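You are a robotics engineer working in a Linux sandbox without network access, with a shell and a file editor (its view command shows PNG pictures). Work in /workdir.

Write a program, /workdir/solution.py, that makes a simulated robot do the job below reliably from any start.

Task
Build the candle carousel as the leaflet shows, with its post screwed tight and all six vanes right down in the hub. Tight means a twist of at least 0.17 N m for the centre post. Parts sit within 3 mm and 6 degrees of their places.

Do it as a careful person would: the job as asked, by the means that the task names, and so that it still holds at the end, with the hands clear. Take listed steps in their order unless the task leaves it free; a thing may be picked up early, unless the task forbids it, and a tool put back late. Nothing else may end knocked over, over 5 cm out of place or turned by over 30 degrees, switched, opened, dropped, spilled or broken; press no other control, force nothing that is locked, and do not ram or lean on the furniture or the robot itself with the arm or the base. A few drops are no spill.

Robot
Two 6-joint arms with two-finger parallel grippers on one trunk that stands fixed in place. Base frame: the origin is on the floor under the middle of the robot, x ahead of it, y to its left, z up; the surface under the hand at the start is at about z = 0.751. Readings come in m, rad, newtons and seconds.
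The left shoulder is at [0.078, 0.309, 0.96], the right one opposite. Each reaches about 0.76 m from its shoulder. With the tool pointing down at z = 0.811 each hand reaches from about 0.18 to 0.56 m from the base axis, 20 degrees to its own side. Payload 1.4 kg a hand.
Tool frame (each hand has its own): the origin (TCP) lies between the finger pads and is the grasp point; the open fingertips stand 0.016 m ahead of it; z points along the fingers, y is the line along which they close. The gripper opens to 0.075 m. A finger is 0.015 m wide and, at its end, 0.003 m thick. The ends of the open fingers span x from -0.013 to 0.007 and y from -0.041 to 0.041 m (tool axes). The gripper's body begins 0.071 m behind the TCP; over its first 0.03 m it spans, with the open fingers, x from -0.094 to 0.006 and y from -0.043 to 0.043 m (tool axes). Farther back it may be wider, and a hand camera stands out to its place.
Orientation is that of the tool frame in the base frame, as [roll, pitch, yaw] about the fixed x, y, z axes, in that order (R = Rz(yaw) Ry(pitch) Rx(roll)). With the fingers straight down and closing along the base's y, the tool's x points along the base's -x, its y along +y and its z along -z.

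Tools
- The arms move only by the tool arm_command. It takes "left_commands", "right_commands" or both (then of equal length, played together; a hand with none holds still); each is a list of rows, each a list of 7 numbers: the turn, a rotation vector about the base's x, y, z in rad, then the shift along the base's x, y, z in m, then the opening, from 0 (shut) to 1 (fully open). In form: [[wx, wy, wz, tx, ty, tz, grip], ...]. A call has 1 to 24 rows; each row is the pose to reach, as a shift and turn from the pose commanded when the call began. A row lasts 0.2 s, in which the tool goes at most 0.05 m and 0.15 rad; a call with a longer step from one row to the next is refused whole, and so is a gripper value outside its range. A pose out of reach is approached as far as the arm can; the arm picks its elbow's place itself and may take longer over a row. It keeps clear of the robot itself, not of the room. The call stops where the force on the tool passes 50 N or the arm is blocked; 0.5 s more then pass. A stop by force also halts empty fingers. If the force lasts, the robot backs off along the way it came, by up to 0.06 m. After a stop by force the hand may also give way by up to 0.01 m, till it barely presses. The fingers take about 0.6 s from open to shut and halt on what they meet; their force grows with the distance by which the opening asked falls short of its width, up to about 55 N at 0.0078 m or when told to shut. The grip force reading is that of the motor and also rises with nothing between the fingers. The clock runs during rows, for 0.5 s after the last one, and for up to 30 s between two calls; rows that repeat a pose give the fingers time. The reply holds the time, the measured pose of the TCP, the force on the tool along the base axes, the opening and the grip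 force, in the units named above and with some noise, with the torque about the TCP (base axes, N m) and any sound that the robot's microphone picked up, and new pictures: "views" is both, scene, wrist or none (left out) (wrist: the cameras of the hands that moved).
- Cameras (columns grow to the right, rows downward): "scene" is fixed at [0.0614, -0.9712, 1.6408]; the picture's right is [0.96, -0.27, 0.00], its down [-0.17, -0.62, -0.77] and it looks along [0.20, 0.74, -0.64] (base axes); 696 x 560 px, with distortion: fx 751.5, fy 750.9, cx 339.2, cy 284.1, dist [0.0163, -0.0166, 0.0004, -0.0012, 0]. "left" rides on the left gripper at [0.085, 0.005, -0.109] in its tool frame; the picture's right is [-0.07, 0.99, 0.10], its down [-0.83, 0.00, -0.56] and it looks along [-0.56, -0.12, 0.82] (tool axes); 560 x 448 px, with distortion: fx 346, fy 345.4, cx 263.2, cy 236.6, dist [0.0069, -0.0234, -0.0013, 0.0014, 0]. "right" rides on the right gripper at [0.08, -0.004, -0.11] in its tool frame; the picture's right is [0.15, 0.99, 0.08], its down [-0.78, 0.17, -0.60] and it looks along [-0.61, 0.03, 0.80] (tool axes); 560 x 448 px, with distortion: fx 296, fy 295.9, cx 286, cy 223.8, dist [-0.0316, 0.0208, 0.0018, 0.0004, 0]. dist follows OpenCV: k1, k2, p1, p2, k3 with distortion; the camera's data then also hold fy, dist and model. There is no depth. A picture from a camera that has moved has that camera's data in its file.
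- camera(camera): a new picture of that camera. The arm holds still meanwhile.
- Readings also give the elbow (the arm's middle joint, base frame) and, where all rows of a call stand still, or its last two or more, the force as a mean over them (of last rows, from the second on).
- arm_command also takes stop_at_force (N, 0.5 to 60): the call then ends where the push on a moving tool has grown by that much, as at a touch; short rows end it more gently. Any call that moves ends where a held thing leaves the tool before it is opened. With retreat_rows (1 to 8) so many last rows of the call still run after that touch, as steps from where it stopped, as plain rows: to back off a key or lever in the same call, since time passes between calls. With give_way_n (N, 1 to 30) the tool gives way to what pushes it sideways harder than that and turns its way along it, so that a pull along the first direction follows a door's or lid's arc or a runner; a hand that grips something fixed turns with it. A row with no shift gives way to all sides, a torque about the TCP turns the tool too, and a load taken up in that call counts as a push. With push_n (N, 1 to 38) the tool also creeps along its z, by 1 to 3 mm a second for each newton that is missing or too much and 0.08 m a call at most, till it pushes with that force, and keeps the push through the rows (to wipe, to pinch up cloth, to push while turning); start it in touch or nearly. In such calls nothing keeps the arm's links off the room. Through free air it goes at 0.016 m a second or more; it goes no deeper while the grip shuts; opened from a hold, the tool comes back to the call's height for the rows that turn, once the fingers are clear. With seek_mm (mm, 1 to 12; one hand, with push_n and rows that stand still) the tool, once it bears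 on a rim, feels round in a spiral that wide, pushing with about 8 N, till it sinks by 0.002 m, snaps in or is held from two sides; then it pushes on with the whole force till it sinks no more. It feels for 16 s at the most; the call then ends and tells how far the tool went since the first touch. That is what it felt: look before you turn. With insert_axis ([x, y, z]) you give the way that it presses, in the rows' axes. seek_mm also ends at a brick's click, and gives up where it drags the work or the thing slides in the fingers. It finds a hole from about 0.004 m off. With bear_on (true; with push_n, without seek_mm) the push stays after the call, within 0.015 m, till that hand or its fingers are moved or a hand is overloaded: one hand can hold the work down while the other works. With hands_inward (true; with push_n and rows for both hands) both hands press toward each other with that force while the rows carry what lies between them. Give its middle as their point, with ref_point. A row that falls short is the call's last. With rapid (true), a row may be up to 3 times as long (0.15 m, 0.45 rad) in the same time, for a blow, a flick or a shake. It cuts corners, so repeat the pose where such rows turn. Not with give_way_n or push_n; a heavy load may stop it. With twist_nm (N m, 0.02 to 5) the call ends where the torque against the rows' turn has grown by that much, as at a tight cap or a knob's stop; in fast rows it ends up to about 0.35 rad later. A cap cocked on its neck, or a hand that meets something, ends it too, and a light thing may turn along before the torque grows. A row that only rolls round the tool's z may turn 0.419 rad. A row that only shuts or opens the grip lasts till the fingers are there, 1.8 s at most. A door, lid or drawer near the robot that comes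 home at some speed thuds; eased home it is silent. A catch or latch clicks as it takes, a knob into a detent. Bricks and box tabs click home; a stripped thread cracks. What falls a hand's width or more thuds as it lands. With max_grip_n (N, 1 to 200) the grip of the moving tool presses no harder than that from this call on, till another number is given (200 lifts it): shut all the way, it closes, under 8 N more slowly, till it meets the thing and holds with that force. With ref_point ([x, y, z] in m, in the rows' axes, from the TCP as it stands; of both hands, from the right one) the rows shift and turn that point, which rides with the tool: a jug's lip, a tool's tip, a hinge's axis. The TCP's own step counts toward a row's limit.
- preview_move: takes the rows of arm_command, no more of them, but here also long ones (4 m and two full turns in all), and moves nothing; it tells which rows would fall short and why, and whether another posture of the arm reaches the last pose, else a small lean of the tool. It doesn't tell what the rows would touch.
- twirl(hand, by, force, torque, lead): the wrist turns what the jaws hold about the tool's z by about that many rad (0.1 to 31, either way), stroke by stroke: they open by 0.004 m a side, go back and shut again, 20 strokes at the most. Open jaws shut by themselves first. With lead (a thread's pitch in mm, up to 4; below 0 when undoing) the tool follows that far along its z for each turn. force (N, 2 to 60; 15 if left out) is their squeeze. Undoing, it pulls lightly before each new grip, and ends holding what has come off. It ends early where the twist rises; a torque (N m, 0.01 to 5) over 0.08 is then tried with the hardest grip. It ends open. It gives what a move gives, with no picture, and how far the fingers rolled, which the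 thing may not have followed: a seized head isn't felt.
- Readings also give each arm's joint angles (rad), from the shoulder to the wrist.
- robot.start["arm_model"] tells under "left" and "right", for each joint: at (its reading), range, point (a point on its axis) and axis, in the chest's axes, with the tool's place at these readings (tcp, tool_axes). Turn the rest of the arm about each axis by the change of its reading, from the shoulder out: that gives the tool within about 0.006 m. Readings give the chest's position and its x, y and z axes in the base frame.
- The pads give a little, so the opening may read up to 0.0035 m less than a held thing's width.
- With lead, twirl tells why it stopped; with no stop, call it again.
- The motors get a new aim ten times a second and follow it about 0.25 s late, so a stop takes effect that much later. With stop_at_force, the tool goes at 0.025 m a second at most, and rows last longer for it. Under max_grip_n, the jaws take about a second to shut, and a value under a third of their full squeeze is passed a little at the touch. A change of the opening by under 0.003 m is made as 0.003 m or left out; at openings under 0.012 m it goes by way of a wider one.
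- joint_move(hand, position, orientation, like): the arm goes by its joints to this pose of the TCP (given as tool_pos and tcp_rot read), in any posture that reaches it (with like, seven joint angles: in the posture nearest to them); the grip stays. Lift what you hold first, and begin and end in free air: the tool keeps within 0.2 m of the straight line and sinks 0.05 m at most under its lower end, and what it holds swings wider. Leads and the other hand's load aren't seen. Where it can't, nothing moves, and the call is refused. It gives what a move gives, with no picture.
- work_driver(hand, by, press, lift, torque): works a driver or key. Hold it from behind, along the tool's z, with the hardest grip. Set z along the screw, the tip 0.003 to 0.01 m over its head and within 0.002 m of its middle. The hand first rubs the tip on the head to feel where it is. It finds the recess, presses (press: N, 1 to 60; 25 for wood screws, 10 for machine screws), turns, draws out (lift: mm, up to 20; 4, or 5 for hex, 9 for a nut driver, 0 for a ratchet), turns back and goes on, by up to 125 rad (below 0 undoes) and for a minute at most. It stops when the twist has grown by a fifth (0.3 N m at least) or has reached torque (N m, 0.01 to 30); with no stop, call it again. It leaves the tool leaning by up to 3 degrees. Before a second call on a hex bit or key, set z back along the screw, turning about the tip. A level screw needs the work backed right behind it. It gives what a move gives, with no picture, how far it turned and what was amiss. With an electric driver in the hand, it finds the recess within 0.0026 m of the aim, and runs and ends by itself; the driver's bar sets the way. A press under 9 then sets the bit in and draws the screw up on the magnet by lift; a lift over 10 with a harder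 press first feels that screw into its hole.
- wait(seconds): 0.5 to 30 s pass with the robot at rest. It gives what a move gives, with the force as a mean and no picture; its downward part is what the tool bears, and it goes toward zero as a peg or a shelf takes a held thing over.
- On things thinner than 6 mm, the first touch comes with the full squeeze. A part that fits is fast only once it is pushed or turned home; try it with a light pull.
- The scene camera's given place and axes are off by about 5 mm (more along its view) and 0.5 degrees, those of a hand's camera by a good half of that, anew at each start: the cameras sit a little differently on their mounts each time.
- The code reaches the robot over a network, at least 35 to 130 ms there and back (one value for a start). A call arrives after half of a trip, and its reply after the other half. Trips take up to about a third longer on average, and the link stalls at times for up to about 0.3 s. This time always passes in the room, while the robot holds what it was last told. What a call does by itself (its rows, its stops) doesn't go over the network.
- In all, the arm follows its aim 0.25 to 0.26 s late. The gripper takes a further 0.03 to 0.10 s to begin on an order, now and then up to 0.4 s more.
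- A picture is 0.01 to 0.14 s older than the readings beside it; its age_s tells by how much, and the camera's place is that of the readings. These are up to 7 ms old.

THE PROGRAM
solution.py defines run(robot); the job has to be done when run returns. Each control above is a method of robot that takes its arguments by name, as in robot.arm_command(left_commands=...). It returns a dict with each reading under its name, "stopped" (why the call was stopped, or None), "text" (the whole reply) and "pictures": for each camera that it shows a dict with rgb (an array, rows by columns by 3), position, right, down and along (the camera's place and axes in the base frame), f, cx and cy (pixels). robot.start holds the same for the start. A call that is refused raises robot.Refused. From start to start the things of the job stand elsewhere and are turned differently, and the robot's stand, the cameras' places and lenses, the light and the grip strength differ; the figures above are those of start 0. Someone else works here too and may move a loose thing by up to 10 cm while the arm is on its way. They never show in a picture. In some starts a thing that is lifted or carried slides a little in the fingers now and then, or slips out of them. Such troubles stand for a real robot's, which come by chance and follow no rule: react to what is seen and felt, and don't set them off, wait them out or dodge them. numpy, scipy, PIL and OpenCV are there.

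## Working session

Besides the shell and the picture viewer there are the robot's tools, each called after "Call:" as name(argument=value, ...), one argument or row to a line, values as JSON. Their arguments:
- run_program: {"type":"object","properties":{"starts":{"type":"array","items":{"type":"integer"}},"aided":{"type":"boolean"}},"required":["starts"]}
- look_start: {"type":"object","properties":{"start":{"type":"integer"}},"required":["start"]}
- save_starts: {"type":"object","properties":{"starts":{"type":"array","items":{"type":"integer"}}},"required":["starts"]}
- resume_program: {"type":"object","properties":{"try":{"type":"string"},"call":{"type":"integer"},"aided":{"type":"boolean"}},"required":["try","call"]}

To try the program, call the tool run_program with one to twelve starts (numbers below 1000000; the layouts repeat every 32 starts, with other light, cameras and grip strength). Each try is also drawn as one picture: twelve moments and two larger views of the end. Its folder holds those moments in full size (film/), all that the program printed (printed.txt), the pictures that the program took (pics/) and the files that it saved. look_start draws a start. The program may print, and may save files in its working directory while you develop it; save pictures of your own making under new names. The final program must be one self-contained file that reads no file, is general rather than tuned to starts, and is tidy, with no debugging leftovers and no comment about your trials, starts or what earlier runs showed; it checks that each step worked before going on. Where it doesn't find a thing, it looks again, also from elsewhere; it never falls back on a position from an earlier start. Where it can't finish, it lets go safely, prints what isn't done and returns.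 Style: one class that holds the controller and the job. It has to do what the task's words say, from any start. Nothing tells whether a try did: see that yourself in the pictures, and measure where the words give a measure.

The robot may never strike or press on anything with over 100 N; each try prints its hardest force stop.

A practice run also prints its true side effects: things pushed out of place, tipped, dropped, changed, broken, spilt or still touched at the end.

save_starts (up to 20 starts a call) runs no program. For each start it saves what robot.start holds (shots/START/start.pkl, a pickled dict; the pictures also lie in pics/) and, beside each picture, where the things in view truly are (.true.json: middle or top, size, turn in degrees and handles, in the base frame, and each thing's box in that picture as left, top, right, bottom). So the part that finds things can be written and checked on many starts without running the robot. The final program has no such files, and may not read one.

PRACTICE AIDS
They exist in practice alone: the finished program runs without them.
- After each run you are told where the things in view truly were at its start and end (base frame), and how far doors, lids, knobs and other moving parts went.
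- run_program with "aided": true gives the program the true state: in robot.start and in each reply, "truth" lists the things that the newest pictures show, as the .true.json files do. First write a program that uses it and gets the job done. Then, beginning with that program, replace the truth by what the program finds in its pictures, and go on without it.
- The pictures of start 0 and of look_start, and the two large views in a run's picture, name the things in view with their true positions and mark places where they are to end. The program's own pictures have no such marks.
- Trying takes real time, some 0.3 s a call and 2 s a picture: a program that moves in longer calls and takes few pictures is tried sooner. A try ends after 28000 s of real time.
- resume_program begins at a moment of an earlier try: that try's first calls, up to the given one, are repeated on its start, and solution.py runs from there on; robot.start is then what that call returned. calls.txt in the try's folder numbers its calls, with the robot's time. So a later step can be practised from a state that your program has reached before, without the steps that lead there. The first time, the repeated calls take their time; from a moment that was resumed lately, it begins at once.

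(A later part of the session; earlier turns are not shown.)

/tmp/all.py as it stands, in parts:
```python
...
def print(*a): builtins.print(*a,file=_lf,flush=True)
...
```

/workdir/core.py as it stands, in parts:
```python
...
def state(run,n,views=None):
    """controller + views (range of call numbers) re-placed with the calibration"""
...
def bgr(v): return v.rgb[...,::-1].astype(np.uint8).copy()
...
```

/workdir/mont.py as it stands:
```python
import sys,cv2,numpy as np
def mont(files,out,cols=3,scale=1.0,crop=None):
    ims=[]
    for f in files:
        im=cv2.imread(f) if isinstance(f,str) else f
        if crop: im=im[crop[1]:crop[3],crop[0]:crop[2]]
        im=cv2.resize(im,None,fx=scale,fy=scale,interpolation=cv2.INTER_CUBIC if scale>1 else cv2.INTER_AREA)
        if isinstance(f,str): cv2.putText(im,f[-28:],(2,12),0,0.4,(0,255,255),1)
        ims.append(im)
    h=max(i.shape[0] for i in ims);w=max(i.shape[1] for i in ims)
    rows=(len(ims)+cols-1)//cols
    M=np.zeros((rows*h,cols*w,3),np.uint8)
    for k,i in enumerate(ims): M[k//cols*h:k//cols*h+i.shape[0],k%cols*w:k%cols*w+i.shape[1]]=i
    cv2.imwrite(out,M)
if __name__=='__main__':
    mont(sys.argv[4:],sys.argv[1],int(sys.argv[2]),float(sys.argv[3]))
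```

```bash
cd /workdir && cat src/m_class.py
```

```text
# ---------------------------------------------------------------- the controller and the job

TABLE_GUESS = 0.751
TIGHT = 0.25
ATTEMPTS = 16
LEVERS = np.array([0.45, 0.45, 0.35, 0.25, 0.2, 0.12])
STIFFNESS = np.array([80, 80, 80, 10, 10, 10])
# Where a hand looks from: the arm's outward swing, its reach, the tool's lean and its turn.
TOUR = ((22, 0.31, 5, 0), (-18, 0.29, 0, 75), (-28, 0.32, 8, 0), (-25, 0.43, 16, 0),
        (-12, 0.45, 15, 80), (3, 0.41, 13, 0), (15, 0.45, 15, -70), (15, 0.29, 0, -80))
FIXTURES = ("leaflet", "post board", "vane board")
PERIODS = {"base": 90 * DEG, "hub": 60 * DEG}
FRICTION_LAG = np.array([2.9, 5.4, 5, 4.6, 4.4, 4.6]) * 1e-3
DITHER = np.array([7, 12.5, -12, 11, 10, 10]) * 1e-3

# The leaflet's steps. Seats are in the host's frame; a part's foot enters so far above its seat. The tool's
# lean against the part's axis is given as least, best and most; squeeze and pushes are in newtons.
FITS = {"post": Record(seats=shift([WASHER_TOP * Z]), foot=0, entry=STUD_TOP - WASHER_TOP, leans=(15, 27, 70),
                       play=1.5, squeeze=40, pushes=(4, 9, 30)),
        "candle": Record(seats=shift(CUPS + CUP_FLOOR * Z), foot=0, entry=CUP_TOP - CUP_FLOOR, leans=(37, 48, 70),
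                         play=2.2, squeeze=22, pushes=(3, 8, 15, 22, 30)),
        "hub": Record(seats=shift([148.2 * Z]), foot=0, entry=17.8, leans=(10, 27, 70),
                      play=1.8, squeeze=30, pushes=(2, 5, 10)),
        "vane": Record(seats=SLOTS @ shift([SLOT_R, 0, HUB_TOP - SLOT_DEPTH + TAB_DEPTH]),
                       foot=-TAB_DEPTH, entry=SLOT_DEPTH, leans=(-8, 22, 38),
                       play=1.2, squeeze=200, pushes=(8, 15, 22, 28, 33, 38))}


class Setback(Exception):
    """A step didn't work out."""


class Carousel:
    """Drives the two arms and builds the carousel."""

    def __init__(self, robot):
        self.robot = robot
        self.reply = robot.start
        self.faults = Setback, robot.Refused, ValueError, cv2.error  # the last two: a picture that can't be fitted
        self.left, self.right = self.arms = [self.make_arm(side) for side in ("left", "right")]
        self.set_scale(1.06 * MM)
        self.table, self.bench, self.shelf = TABLE_GUESS, None, 0.48
        self.area = (PLACES[..., 0] > 0.25) & (abs(PLACES[..., 1]) < 0.4)
        self.fences = [block((0.2, -1, 0), (1, 1, self.table + 0.18)), block((0.62, -1, 0), (1, 1, self.table + 0.28)),
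                       block((0.3, self.shelf, 0), (1, 1, 2))]
        self.base, self.hub = self.make_thing("base", shift(self.table * Z)), None
        self.things = []
        self.fitted = {kind: [] for kind in FITS}  # the seats that hold their parts
        self.started = self.last_started = None  # a part that stands in its seat but isn't home
        self.bias = np.eye(4)  # takes the watching arm's reckoning to the working arm's
        self.leeway = 0.0  # how far fingertips may be held up by what a part lies on
        self.letdowns = []  # tool poses of grasps that failed
        self.chance = np.random.default_rng(0)

    def make_arm(self, side):
        start = self.robot.start
        axis, hinge = np.array(start["arm_model"][side]["point"][:2])
        arm = Record(side=side, shoulder=np.r_[axis[:2], hinge[2]] + start["chest position"], offsets=np.zeros(6),
                     sag=0.0, droop=np.zeros(6), opening=OPEN, load=None, aiming=None, astray=False,
                     balks=0, push=0.0, passed=[], white=np.ones(3, np.float32))
        arm.command, arm.meant = self.read_pose(arm), self.read_joints(arm)
        arm.told_mount = arm.mount = inv(arm.command) @ camera_pose(start["pictures"][side])
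        return arm

    def set_scale(self, scale):
        self.scale, self.shapes, self.blocks = scale, part_shapes(scale), part_blocks(scale)
        self.grasps = {kind: part_grasps(kind, self.blocks[kind], scale) for kind in SITES}

    def make_thing(self, kind, T):
        return Record(kind=kind, shape=self.shapes[kind], blocks=self.blocks[kind], T=T)

    def other(self, arm):
        return self.right if arm is self.left else self.left

    # ------------------------------------------------------------ readings

    def read_pose(self, arm):
        turn = Rotation.from_euler("xyz", self.reply[arm.side + "_tcp_rot"]).as_rotvec()
        return pose(turn, self.reply[arm.side + "_tool_pos"])

    def width(self, arm):
        return max(self.reply[arm.side + "_width"], 0.0)

    @staticmethod
    def joint_errors(arm, q):
        """True less read joint angles: fixed offsets, and a sag that grows with each joint's lever."""
        _, elbow, knuckle, wrist = forward(arm.shoulder, q)
        elbow, knuckle, wrist = (norm((p - arm.shoulder)[..., :2], axis=-1) for p in (elbow, knuckle, wrist))
        levers = np.stack([0 * wrist, wrist, wrist - elbow, wrist - knuckle, 0 * wrist, 0 * wrist], -1)
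        return arm.offsets + arm.sag * levers

    def reached(self, arm, q):
        """Where the tool truly is at these joint readings."""
        return forward(arm.shoulder, q + self.joint_errors(arm, q))[0]

    def joints(self, arm, T):
        """The joint readings that put the tool truly at T, and their slack."""
        q = inverse(arm.shoulder, T)[0]
        reached = norm(forward(arm.shoulder, q)[0][..., :3, 3] - T[..., :3, 3], axis=-1) < 1e-4
        q = q - self.joint_errors(arm, q - arm.offsets)
        slack = np.minimum(np.minimum(q - JOINT_LOW, JOINT_HIGH - q).min(-1), (q[..., 2] - LEAST_BEND) / 2)
        return q, np.where(reached, slack, -1.0)

    def within_reach(self, arm, poses):
        """The joint readings for poses that the tool has to reach."""
        q, slack = self.joints(arm, np.asarray(poses))
        if slack.min() < -0.02:
            raise Setback(f"the {arm.side} arm can't reach where it has to go")
        return q

    def read_joints(self, arm):
        return inverse(arm.shoulder, self.read_pose(arm))[0]

    def tool(self, arm):
        return self.reached(arm, self.read_joints(arm))

    def aim(self, arm):
        """Where the tool is meant to be."""
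        return self.reached(arm, arm.meant)

    # ------------------------------------------------------------ moving

    def send(self, arm, rows, **options):
        """Sends rows to one arm."""
        self.reply = self.robot.arm_command(**{arm.side + "_commands": rows}, **options)
        if arm.load:
            arm.load.T = self.tool(arm) @ arm.hold
        if self.reply["stopped"] or "short by" in self.reply["text"]:
            arm.astray, arm.meant, arm.push = True, self.read_joints(arm), 0.0
            arm.balks += 1
            raise Setback(self.reply["stopped"] or f"the {arm.side} arm fell short")

    def steady(self, arm):
        """Tells an arm that ended short of its rows to stay where it is, so that its command is known again."""
        if arm.astray:
            arm.command, arm.meant = self.read_pose(arm), self.read_joints(arm)
            place, turn, like = (self.reply[f"{arm.side}_{key}"] for key in ("tool_pos", "tcp_rot", "joint angles"))
            self.reply = self.robot.joint_move(hand=arm.side, position=place, orientation=turn, like=like)
            arm.astray = False

    def play(self, arm, rows, opening=None, extra=0.0):
        """Leads the joints through these angles; extra is added to the command alone, to shake or to push."""
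        arm.opening = arm.opening if opening is None else opening
        sent = rows - arm.droop + extra
        lead_in = self.spaced(arm, [inverse(arm.shoulder, arm.command)[0], sent[0]], 1.1)[:-1]
        poses = forward(arm.shoulder, np.vstack([lead_in, sent]).clip(JOINT_LOW - 0.005, JOINT_HIGH + 0.005))[0]
        while len(poses):
            turns = twist(poses @ inv(arm.command))[:, :3]
            count = min(24, np.argmax(np.r_[norm(turns, axis=1) > 2.8, True]))
            commands = np.c_[turns, poses[:, :3, 3] - arm.command[:3, 3], np.full(len(poses), arm.opening / OPEN)]
            self.send(arm, commands[:count].tolist())
            arm.command, poses = poses[count - 1], poses[count:]
        arm.meant = rows[-1]

    @staticmethod
    def give(arm, poses):
        """How far the joints give, at each pose, for each newton with which the load is pressed down."""
        levers = np.asarray(poses)[:, :3, :3] @ (arm.hold[:3, 3] if arm.load else 0 * Z)
        return np.array([jacobian(arm.shoulder, q) @ np.r_[np.cross(lever, -Z), -Z] / STIFFNESS
                         for q, lever in zip(inverse(arm.shoulder, np.asarray(poses))[0], levers)])

    def pushed(self, arm, poses, force):
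        """Where the tool is told to go when it presses its load down with this force at these poses."""
        return forward(arm.shoulder, inverse(arm.shoulder, poses)[0] + force * self.give(arm, poses))[0]

    def follow(self, arm, poses, shake=0.0, press=0.0, lead=0.0):
        """Leads the tool through true poses, pressing its load down by so many newtons.

        Against the joints' friction, shake dithers them and lead aims ahead of each by its lag.
        """
        q = self.within_reach(arm, poses)
        ahead = lead * FRICTION_LAG * np.tanh(8 * unit(np.diff(q, axis=0, prepend=[arm.meant])))
        dither = ((-1.0) ** np.arange(len(q)) * shake)[:, None] * DITHER
        arm.push = np.ravel(press)[-1]
        self.play(arm, q, extra=ahead + dither + np.reshape(press, (-1, 1)) * self.give(arm, poses))

    def glide(self, arm, goal, pace, shake=0.0):
        """Goes straight to the goal, by pace metres a row."""
        start = self.aim(arm)
        count = int(apart(start, goal, 8 * pace / DEG, pace / MM)) + 1
        self.follow(arm, between(start, goal, np.arange(1, count + 1) / count), shake, lead=1 - shake / 2)

    def settle(self, arm, goal, within):
        """Comes to rest exactly at a goal close by: backs off and comes again, learning how the joints droop."""
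        back, point = goal @ shift(-0.005 * Z), 0 * Z
        if arm.load:
            back, point = shift(0.005 * Z) @ goal, arm.hold[:3, 3]
        q, behind = self.within_reach(arm, goal), self.joints(arm, back)[0]
        sides = np.where(behind - q < -0.001, -1, 1)
        behind, droop = q + sides * abs(behind - q).clip(0.007), arm.droop
        for gain in (0.7, 0.5, 0.4, 0.3, 0.3, 0.3, 0.3, 0.3):
            rows = np.vstack([np.linspace(arm.meant, behind, 4)[1:], np.linspace(behind, q, 8)])
            self.play(arm, rows, extra=np.repeat([0.7, -1], [4, 7])[:, None] * sides * FRICTION_LAG)
            if norm((apply(self.tool(arm), point) - apply(goal, point)) * [1, 1, 0.4]) < within:
                return
            arm.droop = (arm.droop + gain * (self.read_joints(arm) - arm.meant)).clip(-0.02, 0.02)
        if abs(arm.droop).max() > 0.018:  # that is no droop: the hand bears on something
            arm.droop = droop
            self.play(arm, np.array([q] * 3))

    def grip(self, arm, opening, force=None):
        """Moves the fingers alone and tells how far apart they end."""
        arm.opening, options = opening, {"max_grip_n": force} if force else {}
        self.send(arm, [[0] * 6 + [opening / OPEN]] * (7 if force else 4), **options)
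        return self.width(arm)

    def arm_balls(self, arm, q, opening=None, loaded=True):
        """The arm, with what it holds, as balls at true joint angles: their places and radii."""
        T, elbow, knuckle, wrist = forward(arm.shoulder, q)
        balls = hand_balls(max(arm.opening, self.width(arm)) if opening is None else opening, arm.mount)
        if arm.load and loaded:
            dots = apply(arm.hold, block_dots(arm.load.blocks))
            balls = np.vstack([balls, np.c_[dots, np.zeros(len(dots))]])
        hand = balls[:, :3] @ np.swapaxes(T[:, :3, :3], 1, 2) + T[:, None, :3, 3]
        across = np.c_[-np.sin(q[:, 0]), np.cos(q[:, 0]), 0 * q[:, 0]]
        motor = wrist + 0.055 * unit(np.cross(wrist - knuckle, across))
        links = np.stack([motor, (wrist + knuckle) / 2, *np.linspace(knuckle, elbow, 6)], 1)
        return np.concatenate([hand, links], 1), np.r_[balls[:, 3], [0.04] * 8]

    def arm_blocks(self, arm, T):
        """The arm as an obstacle, with its tool at T."""
        places = self.arm_balls(arm, inverse(arm.shoulder, T)[0][None], loaded=False)[0][0, -8:]
        places = np.vstack([places[:-1], np.linspace(places[-1], arm.shoulder, 5)])
        links = [column(0.05, place[2] - 0.05, place[2] + 0.05, place) for place in places]
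        return placed(hand_blocks(self.width(arm)), T) + links + [column(0.085, 0, arm.shoulder[2] + 0.1, arm.shoulder)]

    @staticmethod
    def trunk(arm):
        """The robot's own mast, chest and shoulder as obstacles."""
        return [column(0.06, 0, 2, (-0.04, 0)), block((-0.1, -0.48, 0), (0.155, 0.48, arm.shoulder[2] - 0.085)),
                column(0.06, 0, arm.shoulder[2] + 0.1, arm.shoulder)]

    def obstacles(self, arm, skip=()):
        blocks = [block((-1, -2, 0), (2, 2, self.table)), *self.trunk(arm), *self.fences]
        for thing in self.things:
            if not any(thing is t for t in (arm.load, *skip)):
                blocks += placed(thing.blocks, thing.T)
        return blocks + self.arm_blocks(self.other(arm), self.aim(self.other(arm)))

    def clearance(self, arm, poses, opening=None, skip=(), loaded=True, blocks=None):
        """How far the arm stays from everything at each of these tool poses (up to 0.04 m)."""
        if len(poses) == 0:
            return np.zeros(0)
        places, radii = self.arm_balls(arm, inverse(arm.shoulder, poses)[0], opening, loaded)
        blocks = self.obstacles(arm, skip) if blocks is None else blocks
        return np.minimum(*[(distance(blocks, places[:, group], far) - radii[group]).min(1)
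                            for group, far in ((radii <= 0, 0.04), (radii > 0, 0.08))])

    def travel(self, arm, goal, opening=None):
        """Goes to the goal by a way that keeps well clear of everything."""
        rows = self.spaced(arm, self.route(arm, goal, max(arm.opening, self.width(arm), opening or 0)))
        self.play(arm, np.vstack([rows, rows[-1]]), opening)
        arm.balks = 0

    def route(self, arm, goal, opening):
        """Corners of a clear way, as joint angles: two trees of ways grow from its ends till they meet."""
        ends, blocks = np.array([self.aim(arm), goal]), self.obstacles(arm)
        rooms = self.clearance(arm, ends, opening, blocks=blocks)

        def advance(a, b):
            q = np.linspace(a, b, int(norm((b - a) * LEVERS) / 0.01) + 2)
            poses = self.reached(arm, q)
            gone = norm(poses[:, None, :3, 3] - ends[:, :3, 3], axis=2)
            wanted = np.minimum(0.024, (rooms - 0.003 + 0.15 * gone).min(1))
            tight = self.clearance(arm, poses, opening, blocks=blocks) < wanted
            return q[max(np.argmax(tight) - 2, 0)] if tight.any() else b

        def grow(tree, target):
            branch = min(tree, key=lambda branch: norm((branch[-1] - target) * LEVERS))
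            tree.append(branch + [advance(branch[-1], target)])
            return tree[-1][-1]

        def bent(q):
            return q.clip(np.where(np.arange(6) == 2, LEAST_BEND, JOINT_LOW), JOINT_HIGH)

        roots, chance = list(self.joints(arm, ends)[0]), self.chance
        way = roots[:1]
        if arm.balks > 1:  # the plain way keeps failing, so it begins with a step aside
            roots[0] = advance(way[0], bent(way[0] + chance.normal(0, 0.04, 6) / LEVERS))
            way.append(roots[0])
        trees = [[[q]] for q in roots]
        hints = [roots[0], roots[1]] + [self.raised(arm, T, up * unit(Z - back * T[:3, 2]))
                                        for up in (0.05, 0.11, 0.18) for back in (0, 1, 9) for T in ends]
        for k in range(500):
            tree = trees[k % 2]
            middle = chance.dirichlet([1, 0.4]) @ [tree[chance.integers(len(tree))][-1], self.parked(arm)]
            target = hints[k] if k < len(hints) else middle + chance.normal(0, 0.06, 6) / LEVERS
            tip = grow(tree, bent(target))
            if grow(trees[1 - k % 2], tip) is tip:
                break
        else:
            raise Setback(f"no clear way for the {arm.side} arm")
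        rest = trees[0][-1][1:] + trees[1][-1][-2::-1]
        while rest:
            k = next((k for k in range(len(rest) - 1, 0, -1) if advance(way[-1], rest[k]) is rest[k]), 0)
            way, rest = way + [rest[k]], rest[k + 1:]
        return way

    def raised(self, arm, T, by):
        """Joint angles for T shifted this far, drawn toward the shoulder as far as the reach demands."""
        inward = unit((arm.shoulder - T[:3, 3]) * [1, 1, 0])
        back, lean = grid(np.arange(0, 0.21, 0.02), np.arange(0, 0.7, 0.15)).T
        poses = pose(lean[:, None] * np.cross(Z, inward)) @ T
        poses[:, :3, 3] = T[:3, 3] + by + back[:, None] * inward
        q, slack = self.joints(arm, poses)
        return q[np.argmin(back + 0.2 * lean + 9 * (slack < 0.02))].clip(JOINT_LOW + 0.02, JOINT_HIGH - 0.02)

    @staticmethod
    def spaced(arm, route, pace=1.0):
        """Rows along a route of joint angles, each no longer than the robot takes."""
        dense = np.vstack([np.linspace(a, b, 12) for a, b in zip(route, route[1:])])
        T = forward(arm.shoulder, dense)[0]
        steps = twist(inv(T[:-1]) @ T[1:])
        gone = np.r_[0, np.cumsum(np.maximum(norm(steps[:, :3], axis=1) / 0.13, norm(steps[:, 3:], axis=1) / 0.035))]
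        at = np.linspace(0, gone[-1], int(gone[-1] / pace) + 2)[1:]
        return np.stack([np.interp(at, gone, column_) for column_ in dense.T], 1)

    def parked(self, arm):
        """Joint angles for waiting: drawn back, or with a load, high over the table."""
        outward = np.clip((self.shelf - 0.42) / 0.3, -0.1, 0.2) if arm is self.left else -0.2
        return np.array([0, 0.4, 1.05, 1.2, 0, 0] if arm.load else [outward, -0.1, 1.75, 1.2, 0, 0])

    def park(self, arm):
        if norm(arm.meant - self.parked(arm)) > 0.01:
            self.travel(arm, self.reached(arm, self.parked(arm)))

    # ------------------------------------------------------------ looking

    def look(self, arm):
        """A new picture from the hand's camera, with its true pose and the grippers that may hide things."""
        view = make_view(self.robot.camera(camera=arm.side)["pictures"][arm.side], arm.white)
        view.arm, view.told, view.opening = arm, view.T @ inv(arm.told_mount), self.width(arm)
        other = self.other(arm)
        view.hands = [Record(shape=gripper_shape(view.opening)),
                      Record(shape=gripper_shape(self.width(other)), T=self.tool(other))]
        self.place_view(view)
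        if arm.load:
            arm.load.T = view.tool @ arm.hold
        return view

    def place_view(self, view):
        view.tool = view.hands[0].T = self.reached(view.arm, inverse(view.arm.shoulder, view.told)[0])
        view.T = view.tool @ view.arm.mount

    def viewpoints(self, arm, target, ranges, leans=range(-15, 50, 15), gaze=20):
        """Reachable tool poses from which the camera sees the target, gaze degrees off the fingers' line."""
        yaw, ahead, aside = grid(range(-105, 106, 15), leans, range(-45, 46, 15)).T * DEG
        poses = hand_turn(heading(target - arm.shoulder), ahead) @ pose(aside[:, None] * X) @ pose(yaw[:, None] * Z)
        seen_at = arm.mount[:3, 3] + np.outer(ranges, [-np.sin(gaze * DEG), 0, np.cos(gaze * DEG)])
        poses = shift(target) @ poses[:, None] @ shift(-seen_at)
        return poses[self.joints(arm, poses)[1] > 0.06]

    def choose(self, arm, poses, costs, room=0.02, **options):
        """The cheapest of the poses that leaves this much room."""
        for batch in np.array_split(poses[np.argsort(costs)], len(poses) // 60 + 1):
            clear = batch[self.clearance(arm, batch, **options) > room]
            if len(clear):
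                return clear[0]
        raise Setback(f"no room for the {arm.side} arm")

    def watch(self, arm, target, bulk, height, sweep):
        """Takes this arm's camera to where it sees the target freely, across the other camera's line of sight.

        It looks down by about height degrees, with the part's bulk in the picture and no candle behind the target,
        and it keeps clear of the other tool's sweep.
        """
        other = self.other(arm)
        poses = np.vstack([self.viewpoints(arm, target, [0.17, 0.21, 0.26, 0.32], range(0, 100, 12), gaze)
                           for gaze in (12, 22)])
        cameras = poses @ arm.mount
        toward = cameras[:, :3, 3] - target
        crossing = heading(toward) - heading((self.aim(other) @ other.mount)[:3, 3] - target)
        costs = (abs(angle(toward, Z) - (90 - height) * DEG) + 3 * (1 - abs(np.sin(crossing)))
                 + 4 * norm(toward, axis=1) + 0.5 * norm((self.joints(arm, poses)[0] - arm.meant) * LEVERS, axis=1))
        for point in (target, bulk):
            ray = (inv(cameras) @ np.r_[point, 1])[:, :3]
            x, _, z = arm.mount[:3, :3] @ ray.T
            costs += 4 * (abs(ray[:, 1]) / ray[:, 2] - 0.4).clip(0) + 4 * (-x / z - 0.55).clip(0, 0.2)
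        lines = target + unit(toward)[:, None] * np.arange(0.02, 0.2, 0.008)[:, None]
        costs += 100 * (0.008 - distance(self.obstacles(arm, [other.load])[1:], lines, 0.008).min(1))
        behind = target + 0.04 * Z - unit(toward * [1, 1, 0])[:, None] * np.arange(0.03, 0.12, 0.008)[:, None]
        costs += 100 * (0.025 - distance(placed(self.base.blocks, self.base.T), behind, 0.025).min(1))
        blocks = self.obstacles(arm) + [b for T in sweep for b in self.arm_blocks(other, T)]
        self.travel(arm, self.choose(arm, poses, costs, 0.024, opening=OPEN, blocks=blocks), OPEN)
        self.bias = np.eye(4)

    def find_fingers(self, arm, views):
        """Corrects the camera's place on the hand, and its white balance, by the look of the open fingers."""
        places, greys = [], []
        for view in views:
            fingers = Record(shape=view.hands[0].shape, T=view.tool, doubt=doubt(0.06, 0.06, 3))
            fit([Record(**{**vars(view), "hands": []})], [fingers])
            places.append(twist(inv(fingers.T) @ view.tool))
            inside = cv2.erode(silhouette(view, [fingers], "dark"), np.ones((9, 9), np.uint8))
            greys.append(np.median(view.rgb[inside > 0], axis=0))
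        arm.seen_mount = arm.mount = pose(*np.median(places, axis=0).reshape(2, 3)) @ arm.mount
        grey = np.mean(greys, axis=0)
        arm.white = (grey / grey.mean()).astype(np.float32)
        for view in views:
            view.maps = colour_maps(view.rgb, arm.white)
            self.place_view(view)
```

```bash
cd /workdir && cat src/n_survey.py && cat core.py rg.py | head -90; ls runs/045_start4107 | head -40
```

```text
    # ------------------------------------------------------------ getting to know the table

    def tour(self, arm, stray=0.0):
        """Pictures of this arm's half of the table from high above it; with stray, from new places."""
        views, outward = [], np.sign(arm.shoulder[1])
        for stop in TOUR:
            offsets = self.chance.uniform(-1, 1, (800, 5)) * np.linspace(0, 5, 800)[:, None]
            swing, reach, lean, turn, height = (np.r_[stop, 0.25] + offsets * [10, 0.04, 10, 30, 0.04]).T
            poses = (pose(outward * swing[:, None] * DEG * Z, np.r_[arm.shoulder[:2], self.table])
                     @ shift(np.c_[reach, 0 * reach, height]) @ hand_turn(0, lean * DEG)
                     @ pose(outward * turn[:, None] * DEG * Z))
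            costs, within = abs(norm(offsets, axis=1) - stray), self.joints(arm, poses)[1] > 0
            self.travel(arm, self.choose(arm, poses[within], costs[within], 0.025, opening=OPEN), OPEN)
            views.append(self.look(arm))
        return views

    def circle(self, arm, target, count, ranges):
        """Pictures of the target from postures as different as can be."""
        poses = self.viewpoints(arm, target, ranges, gaze=18)
        poses, views = poses[self.clearance(arm, poses, OPEN) > 0.025], []
        if len(poses) >= count:
            q = self.joints(arm, poses)[0] * [3, 1.5, 1, 1.5, 2, 0.7]
            chosen = [int(np.argmin(norm(q - q.mean(0), axis=1)))]
            while len(chosen) < count:
                chosen.append(int(np.argmax(norm(q[:, None] - q[chosen], axis=2).min(1))))
            for k in sorted(chosen, key=lambda k: q[k, 5]):
                self.travel(arm, poses[k], OPEN)
                views.append(self.look(arm))
        self.park(arm)
        return views

    def sight_base(self, view, guess):
        """The base's pose in the camera's frame, however wrong the camera's own pose may be."""
        base = self.make_thing("base", guess)
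        base.doubt = doubt(6, 6, 30)
        slide_onto(view, base, "blue", 120)
        self.refine([view], base, ROUGH[:1] + ROUGH)
        return Record(view=view, seen=inv(view.T) @ base.T, spread=base.spread, match=base.match)

    def calibrate(self, views):
        """Finds the joints' errors, the parts' size and the base's pose that explain all these views of the base."""
        sights = [self.sight_base(view, self.base.T) for view in views]
        sights = [sight for sight in sights if sight.match > 0.45]
        if min(sum(sight.view.arm is arm for sight in sights) for arm in self.arms) < 4:
            raise Setback("the base can't be seen well enough")
        kept, start = [dict(vars(arm)) for arm in self.arms], sights[0].view.T @ sights[0].seen
        spreads = np.r_[np.array([1, 1, 1.5, 2.5, 2, 3]) * DEG, 0.015, [0.25 * DEG] * 3, [0.7 * MM] * 3]

        def misses(x):
            for arm, values in zip(self.arms, x[5:].reshape(2, -1) * spreads):
                arm.offsets, arm.sag = values[:6], 0.015 + values[6]
                arm.mount = pose(values[7:10], values[10:]) @ arm.seen_mount
            self.base.T = pose((heading(start[:3, 0]) + x[0]) * Z, start[:3, 3] + x[1:4])
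            result = [x[5:]]
            for sight in sights:
                self.place_view(sight.view)
                miss = twist(inv(sight.view.T @ shift(x[4] * sight.seen[:3, 3]) @ sight.seen) @ self.base.T)
                miss[2] = wrap(miss[2], np.pi / 2)
                miss = np.linalg.solve(np.linalg.cholesky(2 * sight.spread + np.diag(doubt(.2, .2, .7) ** 2)), miss)
                result.append(miss / (1 + miss @ miss / 20) ** 0.35)
            return np.concatenate(result)

        x = least_squares(misses, np.zeros(5 + 2 * len(spreads)), x_scale="jac").x
        self.log = np.sqrt(np.mean(misses(x) ** 2)), len(sights), len(views)  # dev
        if np.sqrt(np.mean(misses(x) ** 2)) > 1.5:
            for arm, values in zip(self.arms, kept):
                vars(arm).update(values)
            raise Setback("the views of the base don't agree")
        self.set_scale(self.scale * (1 + x[4]))
        self.base.shape, self.base.blocks, self.table = self.shapes["base"], self.blocks["base"], self.base.T[2, 3]
        for view in views:
            self.place_view(view)

    def around(self, *things):
        """The other things that may hide these."""
        return [other for other in self.things if other not in things and gap(other, things[0]) < 0.25
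                and not other.kind == things[0].kind == "base"]

    def refine(self, views, thing, passes=CLOSE):
        """Fits the thing to the views, and tells whether it is there. Base and hub may have turned any amount."""
        others, starts, tries = self.around(thing), [thing.T], []
        if thing.kind in PERIODS:
            plain = Record(T=thing.T, doubt=thing.doubt, shape=Record(pieces=thing.shape.pieces[:1], marks=[]))
            fit(views, [plain], others, passes[:-4] + FINE[:1])
            period, plain.shape = PERIODS[thing.kind], thing.shape
            span = 2 * np.pi if self.fitted["vane" if thing.kind == "hub" else "candle"] else period
            spin_onto(views[:1], plain, span)
            starts += list(plain.T @ pose(np.arange(0, span - 0.01, period)[:, None] * Z))
        for thing.T in starts:
            thing.fill = np.mean([filled(view, thing, others) for view in fit(views, [thing], others, passes)])
            tries.append(dict(vars(thing)))
        turns = [angle(t["T"][:3, 0], starts[0][:3, 0]) for t in tries]
        scores = [t["support"] * (t["match"] - 0.25 * (turn > 0.3)) - 10 * turn for t, turn in zip(tries, turns)]
        vars(thing).update(tries[np.argmax(scores)])
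        return thing.match > 0.88 or thing.match > 0.55 and thing.fill > 0.6 and thing.match + thing.fill > 1.38

    @staticmethod
    def best_views(thing, views, weights):
        dots = apply(thing.T, np.vstack([piece.corners for piece in thing.shape.pieces]))
        shown = [(sample(weight, project(view, dots[None])) > 0).mean() ** 2 / norm(view.T[:3, 3] - dots[0])
                 for view, weight in zip(views, weights)]
        return [views[k] for k in np.argsort(shown)[:-4:-1] if shown[k] >= 0.3 * max(shown)]

    def verify(self, kind, guesses, views, weights, spreads):
        """Fits each guessed pose to the views that show it best, and adds the thing if one of them holds."""
        views, held = self.best_views(self.make_thing(kind, guesses[0]), views, weights), []
        for T in guesses:
            thing = self.make_thing(kind, T)
            thing.doubt = spreads
            thing.log = (0, [], views, T)  # dev
            if self.refine(views, thing) or kind in FIXTURES:
                least = 0.012 if thing.match > 0.75 else 0.035
                held += [thing] * all(gap(thing, other) > least for other in self.things if other.kind == kind)
        held = sorted(held, key=lambda thing: thing.support)[-1:]
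        self.things += held
        return held

    def find(self, kind, count, views, hidden=()):
        """Adds up to count things of this kind that the views show: first those in racks, then those elsewhere."""
        found, weights = [], [usable(view) for view in views]
        for board in self.things:
            for place in RACKS.get((board.kind, kind), ()):
                found += self.verify(kind, [board.T @ shift(place * self.scale)], views, weights, doubt(1.5, 3, 5, 2))
        if len(found) >= count:
            return
        weights = [usable(view, [*hidden, *found]) for view in views]
        lies, spreads = lie_poses(kind), doubt(8, 8, 6, 4) if kind in LIES else doubt(0.1, 3, 10, 1)
        headings = heading(-self.bench[:3, 1]) + np.array([-1, 1]) * (20 if kind == "leaflet" else 180) * DEG
        poses = likely_poses(views, weights, self.shapes[kind], lies, headings, self.area, self.table,
                             0.018 * (kind in LIES))
        racked = len(found)
        for _ in range(2 * (count - racked) + 3):
            if racked + sum(thing.match > 0.85 for thing in found[racked:]) == count or len(poses) == 0:
                break
            centres = (poses @ shift(self.shapes[kind].pieces[0].centre))[:, :3, 3]
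            near = norm(centres - centres[0], axis=1) < 0.03
            guesses, rest = [], poses[near]
            while len(rest) and len(guesses) < len(lies):
                guesses.append(rest[0])
                rest = rest[(angle(rest[:, 2, :3], rest[0, 2, :3]) > 0.2)
                            | (angle(rest[:, :3, 0], rest[0, :3, 0]) > 0.6) & (kind == "vane")]
            for thing in self.verify(kind, guesses, views, weights, spreads):
                found.append(thing)
                near |= distance(placed(thing.blocks, thing.T), centres) < 0.02
            poses = poses[~near]
        for thing in sorted(found[racked:], key=lambda thing: -thing.support)[count - racked:]:
            self.things.remove(thing)

    def find_parts(self, kind, count, views):
        """Finds loose parts, leaving out of the pictures what might be taken for them."""
        plain = {"vane": ["slate"], "post": ["slate", "pale"]}.get(kind, ["slate", "pale", "brown"])
        hidden = [Record(T=thing.T, shape=Record(pieces=[p for p in thing.shape.pieces if p.stuff not in plain]))
                  for thing in self.things]
        self.find(kind, count, views, hidden)

    def find_table(self, views):
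        """Finds the table's front edge, the leaflet and the two boards."""
        green = evidence(views, [usable(view) for view in views], "green", [self.table])[..., 0] > 0.4
        centre = (self.base.T if self.bench is None else self.bench)[1, 3]
        columns = np.flatnonzero(abs(PLACES[0, :, 1] - centre) < 0.3)
        edge = PLACES[ndimage.binary_opening(green, np.ones((5, 5))).argmax(0)[columns], columns]
        slope, start = theilslopes(edge[:, 0], edge[:, 1], method="joint")[:2]
        if self.bench is None:
            self.bench = pose(-np.arctan(slope) * Z, [start + slope * centre, centre, self.table])
        deep, wide, _ = np.moveaxis(apply(inv(self.bench), PLACES), 2, 0)
        self.area = (deep > 0.008) & (deep < 0.65) & (abs(wide) < 0.6)
        for kind in FIXTURES:
            self.find(kind, 1, views, self.things)

    def guess_base(self, views):
        """The base's pose, shifted to that wide patch of blue in the views which looks most like it."""
        weights, tries = [usable(view) for view in views], []
        blue = evidence(views, weights, "blue", [self.table + BASE_TOP * self.scale])[..., 0]
        score = np.where(self.area, ndimage.gaussian_filter(blue.clip(0, 1), 0.045 / CELL), 0)
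        for place in PLACES[(score == ndimage.maximum_filter(score, 25)) & (score > 0.3 * score.max())]:
            base = self.make_thing("base", shift(place + self.table * Z - self.base.T[:3, 3]) @ self.base.T)
            sights = [self.sight_base(view, base.T) for view in self.best_views(base, views, weights)]
            tries.append((max(sight.match for sight in sights), base.T))
        return max(tries, key=lambda t: t[0], default=(0, self.base.T))[1]

    def stand(self):
        """The carousel as far as it is built."""
        return [thing for thing in (self.base, self.hub, self.started) if thing]

    def find_host(self, host, starts, spreads, views):
        """Fits base or hub to the views from the best of these poses; what stands on it goes along."""
        weights, before, tries = [usable(view) for view in views], host.T, []
        host.doubt = spreads
        for host.T in starts:
            self.refine(self.best_views(host, views, weights), host, ROUGH[:1] + ROUGH)
            tries.append((host.match, host.T))
        host.match, found = max(tries, key=lambda t: t[0])
        host.T = before
        if host.match < 0.4:
            raise Setback(f"the {host.kind} isn't in sight")
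        for thing in self.stand()[self.stand().index(host):]:
            thing.T = found @ inv(before) @ thing.T

    def find_stand(self, views):
        """Finds the base anew, and then the hub on it."""
        self.find_host(self.base, [self.base.T, self.guess_base(views)], doubt(0.5, 10, 15, 3), views)
        if self.hub:
            self.find_host(self.hub, [self.hub.T], doubt(3, 10, 4, 2), views)

    def fence_in(self, wider=0.0):
        """Bars the low air all round the work, where other things may stand unseen, and the shelf beside the table."""
        rims = [apply(inv(self.bench) @ thing.T, block_dots(thing.blocks, 0.1))[:, None] + ring(0.04 + wider, 0)
                if thing.kind in BOARDS else apply(inv(self.bench), middle(thing)) + ring(0.115 + wider, 0)
                for thing in self.things if thing.kind != "leaflet"]
        deep, wide, _ = np.vstack([rim.reshape(-1, 3) for rim in rims]).T
        left, right = wide.max(), wide.min()
        shelf = min(0.55, *[(inv(self.bench) @ board.T)[1, 3] + 0.275 for board in self.loose("vane board")])
        self.shelf = apply(self.bench, shelf * Y)[1]
        self.fences = placed([block((0, left, 0), (1, 1, 0.135)), block((0, -1, 0), (1, right, 0.135)),
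                              block((deep[wide > -0.1].max(), 0, 0), (1, 1, 0.135)),
                              block((deep[wide < 0.1].max(), -1, 0), (1, 0, 0.135)),
                              block((-1, shelf, 0), (1, 2, 1))], self.bench)

    def in_seat(self, part, views):
        """Whether the views show the part standing in its seat, however deep."""
        seat, entry = self.host(part.kind).T @ part.seat, FITS[part.kind].entry * self.scale
        part.T, part.doubt, tries = seat, doubt(3, 3, 1, 3), []
        views = self.best_views(part, views, [usable(view) for view in views])
        for share in (0.1, 0.45, 0.8):
            part.T = seat @ shift(share * entry * Z)
            if self.refine(views, part):
                tries.append((part.support, part.T))
        part.T = max(tries, key=lambda t: t[0], default=(0, seat))[1]
        return bool(tries)

    def make_map(self, views):
        """Finds everything anew in these views. A started part counts as fallen out only if it shows up elsewhere."""
        fixtures, part = [thing for thing in self.things if thing.kind in FIXTURES], self.last_started
        self.find_stand(views)
        self.started = part if part and self.in_seat(part, views) else None
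        self.things = self.stand()
        self.find_table(views)
        self.things += [thing for thing in fixtures if all(thing.kind != found.kind for found in self.things)]
        for kind in ("post", "hub", "candle", "vane"):
            if self.lacking(kind):
                self.find_parts(kind, self.lacking(kind), views)
        if part is not self.started and sum(thing.match > 0.75 for thing in self.loose(part.kind)) <= part.fellows:
            self.started = part
            self.things.append(part)
        if sum(thing.kind in FIXTURES for thing in self.things) < len(FIXTURES):
            raise Setback("the leaflet or a board isn't in sight")
        self.fence_in()

    def loose(self, kind):
        return [thing for thing in self.things if thing.kind == kind and thing not in self.stand()]

    def survey(self, stray):
        """Looks over the table, and closely at where a grasp last failed; while parts are missing, from elsewhere too.

        With a part in hand, it looks only for the stand.
        """
        free, views = [arm for arm in self.arms if not arm.load], []
        for further in (0, 0.6, 1.2):
            for arm in free:
                views += self.tour(arm, stray + further)
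                for T in self.letdowns[-1:]:
                    if len(free) == 2 and abs(T[1, 3] - arm.shoulder[1]) < 0.45:
                        views += self.circle(arm, T[:3, 3], 3, [0.2, 0.25])
                self.park(arm)
            if len(free) < 2:
                return self.find_stand(views)
            self.make_map(views)
            if all(len(self.loose(kind)) >= self.lacking(kind) for kind in FITS):
                return

    def get_bearings(self):
        """A first look at the table, and a first calibration, from high above everything."""
        views, sights = [], []
        self.park(self.left)
        for arm in (self.right, self.left):
            tour = self.tour(arm)
            self.find_fingers(arm, tour)
            views += tour
            self.base.T = self.guess_base(tour)
            sights += self.circle(arm, self.base.T[:3, 3], 5, [0.32, 0.36, 0.41, 0.46])
        self.calibrate(sights)
        for view in views:
            self.place_view(view)
        self.make_map(views + sights)

    def tune_arms(self):
        """Calibrates the arms in the postures in which they will work."""
        self.calibrate([view for arm in self.arms
                        for view in self.circle(arm, self.base.T[:3, 3], 7, [0.2, 0.24, 0.28, 0.33])])
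        self.survey(0.8)

import glob,os
_src=''.join(open(_f).read() for _f in sorted(glob.glob('/workdir/src/[a-y]_*.py')))+open('/workdir/dev.py').read().replace("_lf=open('out.txt','w')","_lf=sys.stdout")
open('/tmp/all.py','w').write(_src);exec(compile(_src,'/tmp/all.py','exec'))
from mont import mont
def rundir(run): return glob.glob('/workdir/runs/%s'%(run if '_' in run else run+'*'))[0]
def loadf(f):
    v=Record(**_U(open(f,'rb')).load());v.n=int(f.split('/')[-1][:-4])
    if v.valid.ndim==1:v.valid=np.unpackbits(v.valid).reshape(v.rgb.shape[:2])
    v.valid=v.valid.astype(np.float32);v.maps=colour_maps(v.rgb,v.white)
    v.hands=[Record(shape=gripper_shape(v.opening),T=v.tool),Record(shape=gripper_shape(v.other[0]),T=v.other[1])];return v
def load(run,n): return loadf(rundir(run)+'/views/%04d.pkl'%n)
def state(run,n,views=None):
    """controller + views (range of call numbers) re-placed with the calibration"""
    D=rundir(run);s=Carousel.__new__(Carousel);vars(s).update(_U(open(D+'/state_%s.pkl'%n,'rb')).load());s.set_scale(s.scale);[vars(a).setdefault("balks",0) for a in s.arms];V=[];TR={};s.reply=getattr(s,"last_reply",None);[vars(s).setdefault(*x) for x in dict(leeway=0.,shelf=.6,last_started=None,bias=np.eye(4)).items()]
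    for f in sorted(glob.glob(D+'/views/*.pkl')):
        if views and views[0]<=int(f.split('/')[-1][:-4])<=views[1]:
            v=loadf(f);v.arm=getattr(s,v.side);v.white=v.arm.white;v.maps=colour_maps(v.rgb,v.white);s.place_view(v);V.append(v)
            for t in v.truth or []:
                if 'centre' in t:TR[(t['name'],tuple(t['centre']))]=t
    return s,V,list(TR.values())
def bgr(v): return v.rgb[...,::-1].astype(np.uint8).copy()
def named(TR,n): return [t for t in TR if t['name'].endswith(n)]
def grey(m,size=None):
    im=cv2.cvtColor((m*255).clip(0,255).astype(np.uint8),cv2.COLOR_GRAY2BGR);return cv2.resize(im,(size,int(size*.8)),interpolation=cv2.INTER_AREA) if size else im
def raw(f): return Record(**_U(open(f,'rb')).load())
# offline replays of locate / measure
from core import *
import core,re,copy
def ctl(D):
    n=sorted(int(f.split('_')[-1][:-4]) for f in glob.glob(D+'/state_*'))[-1];s=state(os.path.basename(D),n)[0]
    for a in s.arms:a.load=None;a.push=0
    return s
def setup(s,v):
    s.things=v.things;s.base=[t for t in v.things if t.kind=='base'][0];H=[t for t in v.things if t.kind=='hub'];s.hub=H[0] if H else None
    s.fitted={'vane':[0]*(bool(H) and len(H[0].shape.pieces)>1),'candle':[0]*any(p.stuff=='red' for p in s.base.shape.pieces)}
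def near(v,kind):return min([t for t in v.things if t.kind==kind],key=lambda t:norm(middle(t)-apply(v.tool,.03*Z)))
calls.txt
film
film.png
out.txt
pics
printed.txt
solution.py
state_0.pkl
state_100.pkl
state_1064.pkl
state_1139.pkl
state_1207.pkl
state_200.pkl
state_464.pkl
state_520.pkl
state_537.pkl
state_56.pkl
state_562.pkl
state_618.pkl
state_678.pkl
state_69.pkl
state_718.pkl
state_768.pkl
state_827.pkl
state_906.pkl
state_983.pkl
views
```

```bash
cd /workdir && export OMP_NUM_THREADS=1 && grep -v "^ " runs/045_start4316/out.txt | sed -n 1,22p | cut -c1-200; ls runs/045_start4316/views | head -70 | tr '\n' ' '; ls runs/045_start4316/state*; cat > t1.py <<'E'
from core import *
s,V,TR=state('045_start4316',46,(0,46))
ims=[]
for v in V:
    im=cv2.resize(bgr(v),(280,224),interpolation=cv2.INTER_AREA);cv2.putText(im,'%d %s'%(v.n,v.side),(2,12),0,0.45,(0,255,255),1);ims.append(im)
while len(ims)%7:ims.append(0*ims[0])
cv2.imwrite('v/a.png',np.vstack([np.hstack(ims[i:i+7]) for i in range(0,len(ims),7)]))
print(s.base.T[:3,3])
E
python3 t1.py
```

```text
#0 t0 CHECKPOINT get_bearings 
#46 t73 cal None scale 1.060 [1.007] err(385 84 4) tilt 0/0
Setback: the base can't be seen well enough.
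#46 t73    at get_bearings > calibrate > calibrate
#46 t73 CHECKPOINT setback
#92 t147 cal None scale 1.060 [1.007] err(385 88 4) tilt 0/0
Setback: the base can't be seen well enough.
#92 t147    at get_bearings > calibrate > calibrate
#92 t147 CHECKPOINT setback
#148 t239 cal (0.6737389260531805, 10, 10) scale 1.001 [1.007] err(1 -13 -1) tilt 0/0
#148 t239 map 16 missing {} edge 0.27 base (0.553 -0.014 0.748) 0.80
#148 t239 CHECKPOINT place_stand 
#150 t262  locate base (0.3 -0.3 0.3)d (-0.5 3.5 0.1)mm m0.88 err(2 -9 0) tilt 0/0
#152 t265  locate base (-0.1 0.4 -0.0)d (-1.5 -0.8 -1.1)mm m0.86 err(0 -10 -1) tilt 0/0
#157 t278 grasp right base cost 1.6 r0 w19 lean 23 slack 0.38 lag(0.4 0.5 -0.7) F(-0 -0 1) w37.1
#162 t291  locate base (0.2 0.1 -0.9)d (5.5 -2.1 2.2)mm m0.82 err(0 -6 1) tilt 1/0
#163 t294 CHECKPOINT tune_arms 
#194 t352 cal (1.046438918910735, 14, 14) scale 1.000 [1.007] err(3 -9 -1) tilt 0/0
#228 t409 map 16 missing {} edge 0.27 base (0.387 -0.011 0.745) 0.78
#228 t409 CHECKPOINT install post
#230 t423  locate post (-0.0 0.1 0.8)d (1.4 -1.6 -0.3)mm m0.96 err(-9 -16 -4) tilt 1/0
#232 t425  locate post (-0.1 0.2 -0.6)d (0.1 -0.1 0.2)mm m0.98 err(-9 -16 -4) tilt 1/0
0003.pkl 0005.pkl 0007.pkl 0009.pkl 0011.pkl 0013.pkl 0015.pkl 0017.pkl 0020.pkl 0022.pkl 0024.pkl 0026.pkl 0028.pkl 0031.pkl 0033.pkl 0035.pkl 0037.pkl 0039.pkl 0041.pkl 0043.pkl 0045.pkl 0049.pkl 0051.pkl 0053.pkl 0055.pkl 0057.pkl 0059.pkl 0061.pkl 0063.pkl 0066.pkl 0068.pkl 0070.pkl 0072.pkl 0074.pkl 0077.pkl 0079.pkl 0081.pkl 0083.pkl 0085.pkl 0087.pkl 0089.pkl 0091.pkl 0095.pkl 0097.pkl 0099.pkl 0101.pkl 0103.pkl 0105.pkl 0107.pkl 0109.pkl 0112.pkl 0114.pkl 0116.pkl 0118.pkl 0120.pkl 0123.pkl 0125.pkl 0127.pkl 0129.pkl 0131.pkl 0133.pkl 0135.pkl 0137.pkl 0139.pkl 0141.pkl 0143.pkl 0145.pkl 0147.pkl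 0150.pkl 0150_loc.jpg runs/045_start4316/state_0.pkl
runs/045_start4316/state_1052.pkl
runs/045_start4316/state_1111.pkl
runs/045_start4316/state_1203.pkl
runs/045_start4316/state_1289.pkl
runs/045_start4316/state_148.pkl
runs/045_start4316/state_163.pkl
runs/045_start4316/state_228.pkl
runs/045_start4316/state_46.pkl
runs/045_start4316/state_495.pkl
runs/045_start4316/state_559.pkl
runs/045_start4316/state_608.pkl
runs/045_start4316/state_663.pkl
runs/045_start4316/state_694.pkl
runs/045_start4316/state_751.pkl
runs/045_start4316/state_768.pkl
runs/045_start4316/state_866.pkl
runs/045_start4316/state_919.pkl
runs/045_start4316/state_92.pkl
runs/045_start4316/state_990.pkl
[0.936 0.082 0.751]
```

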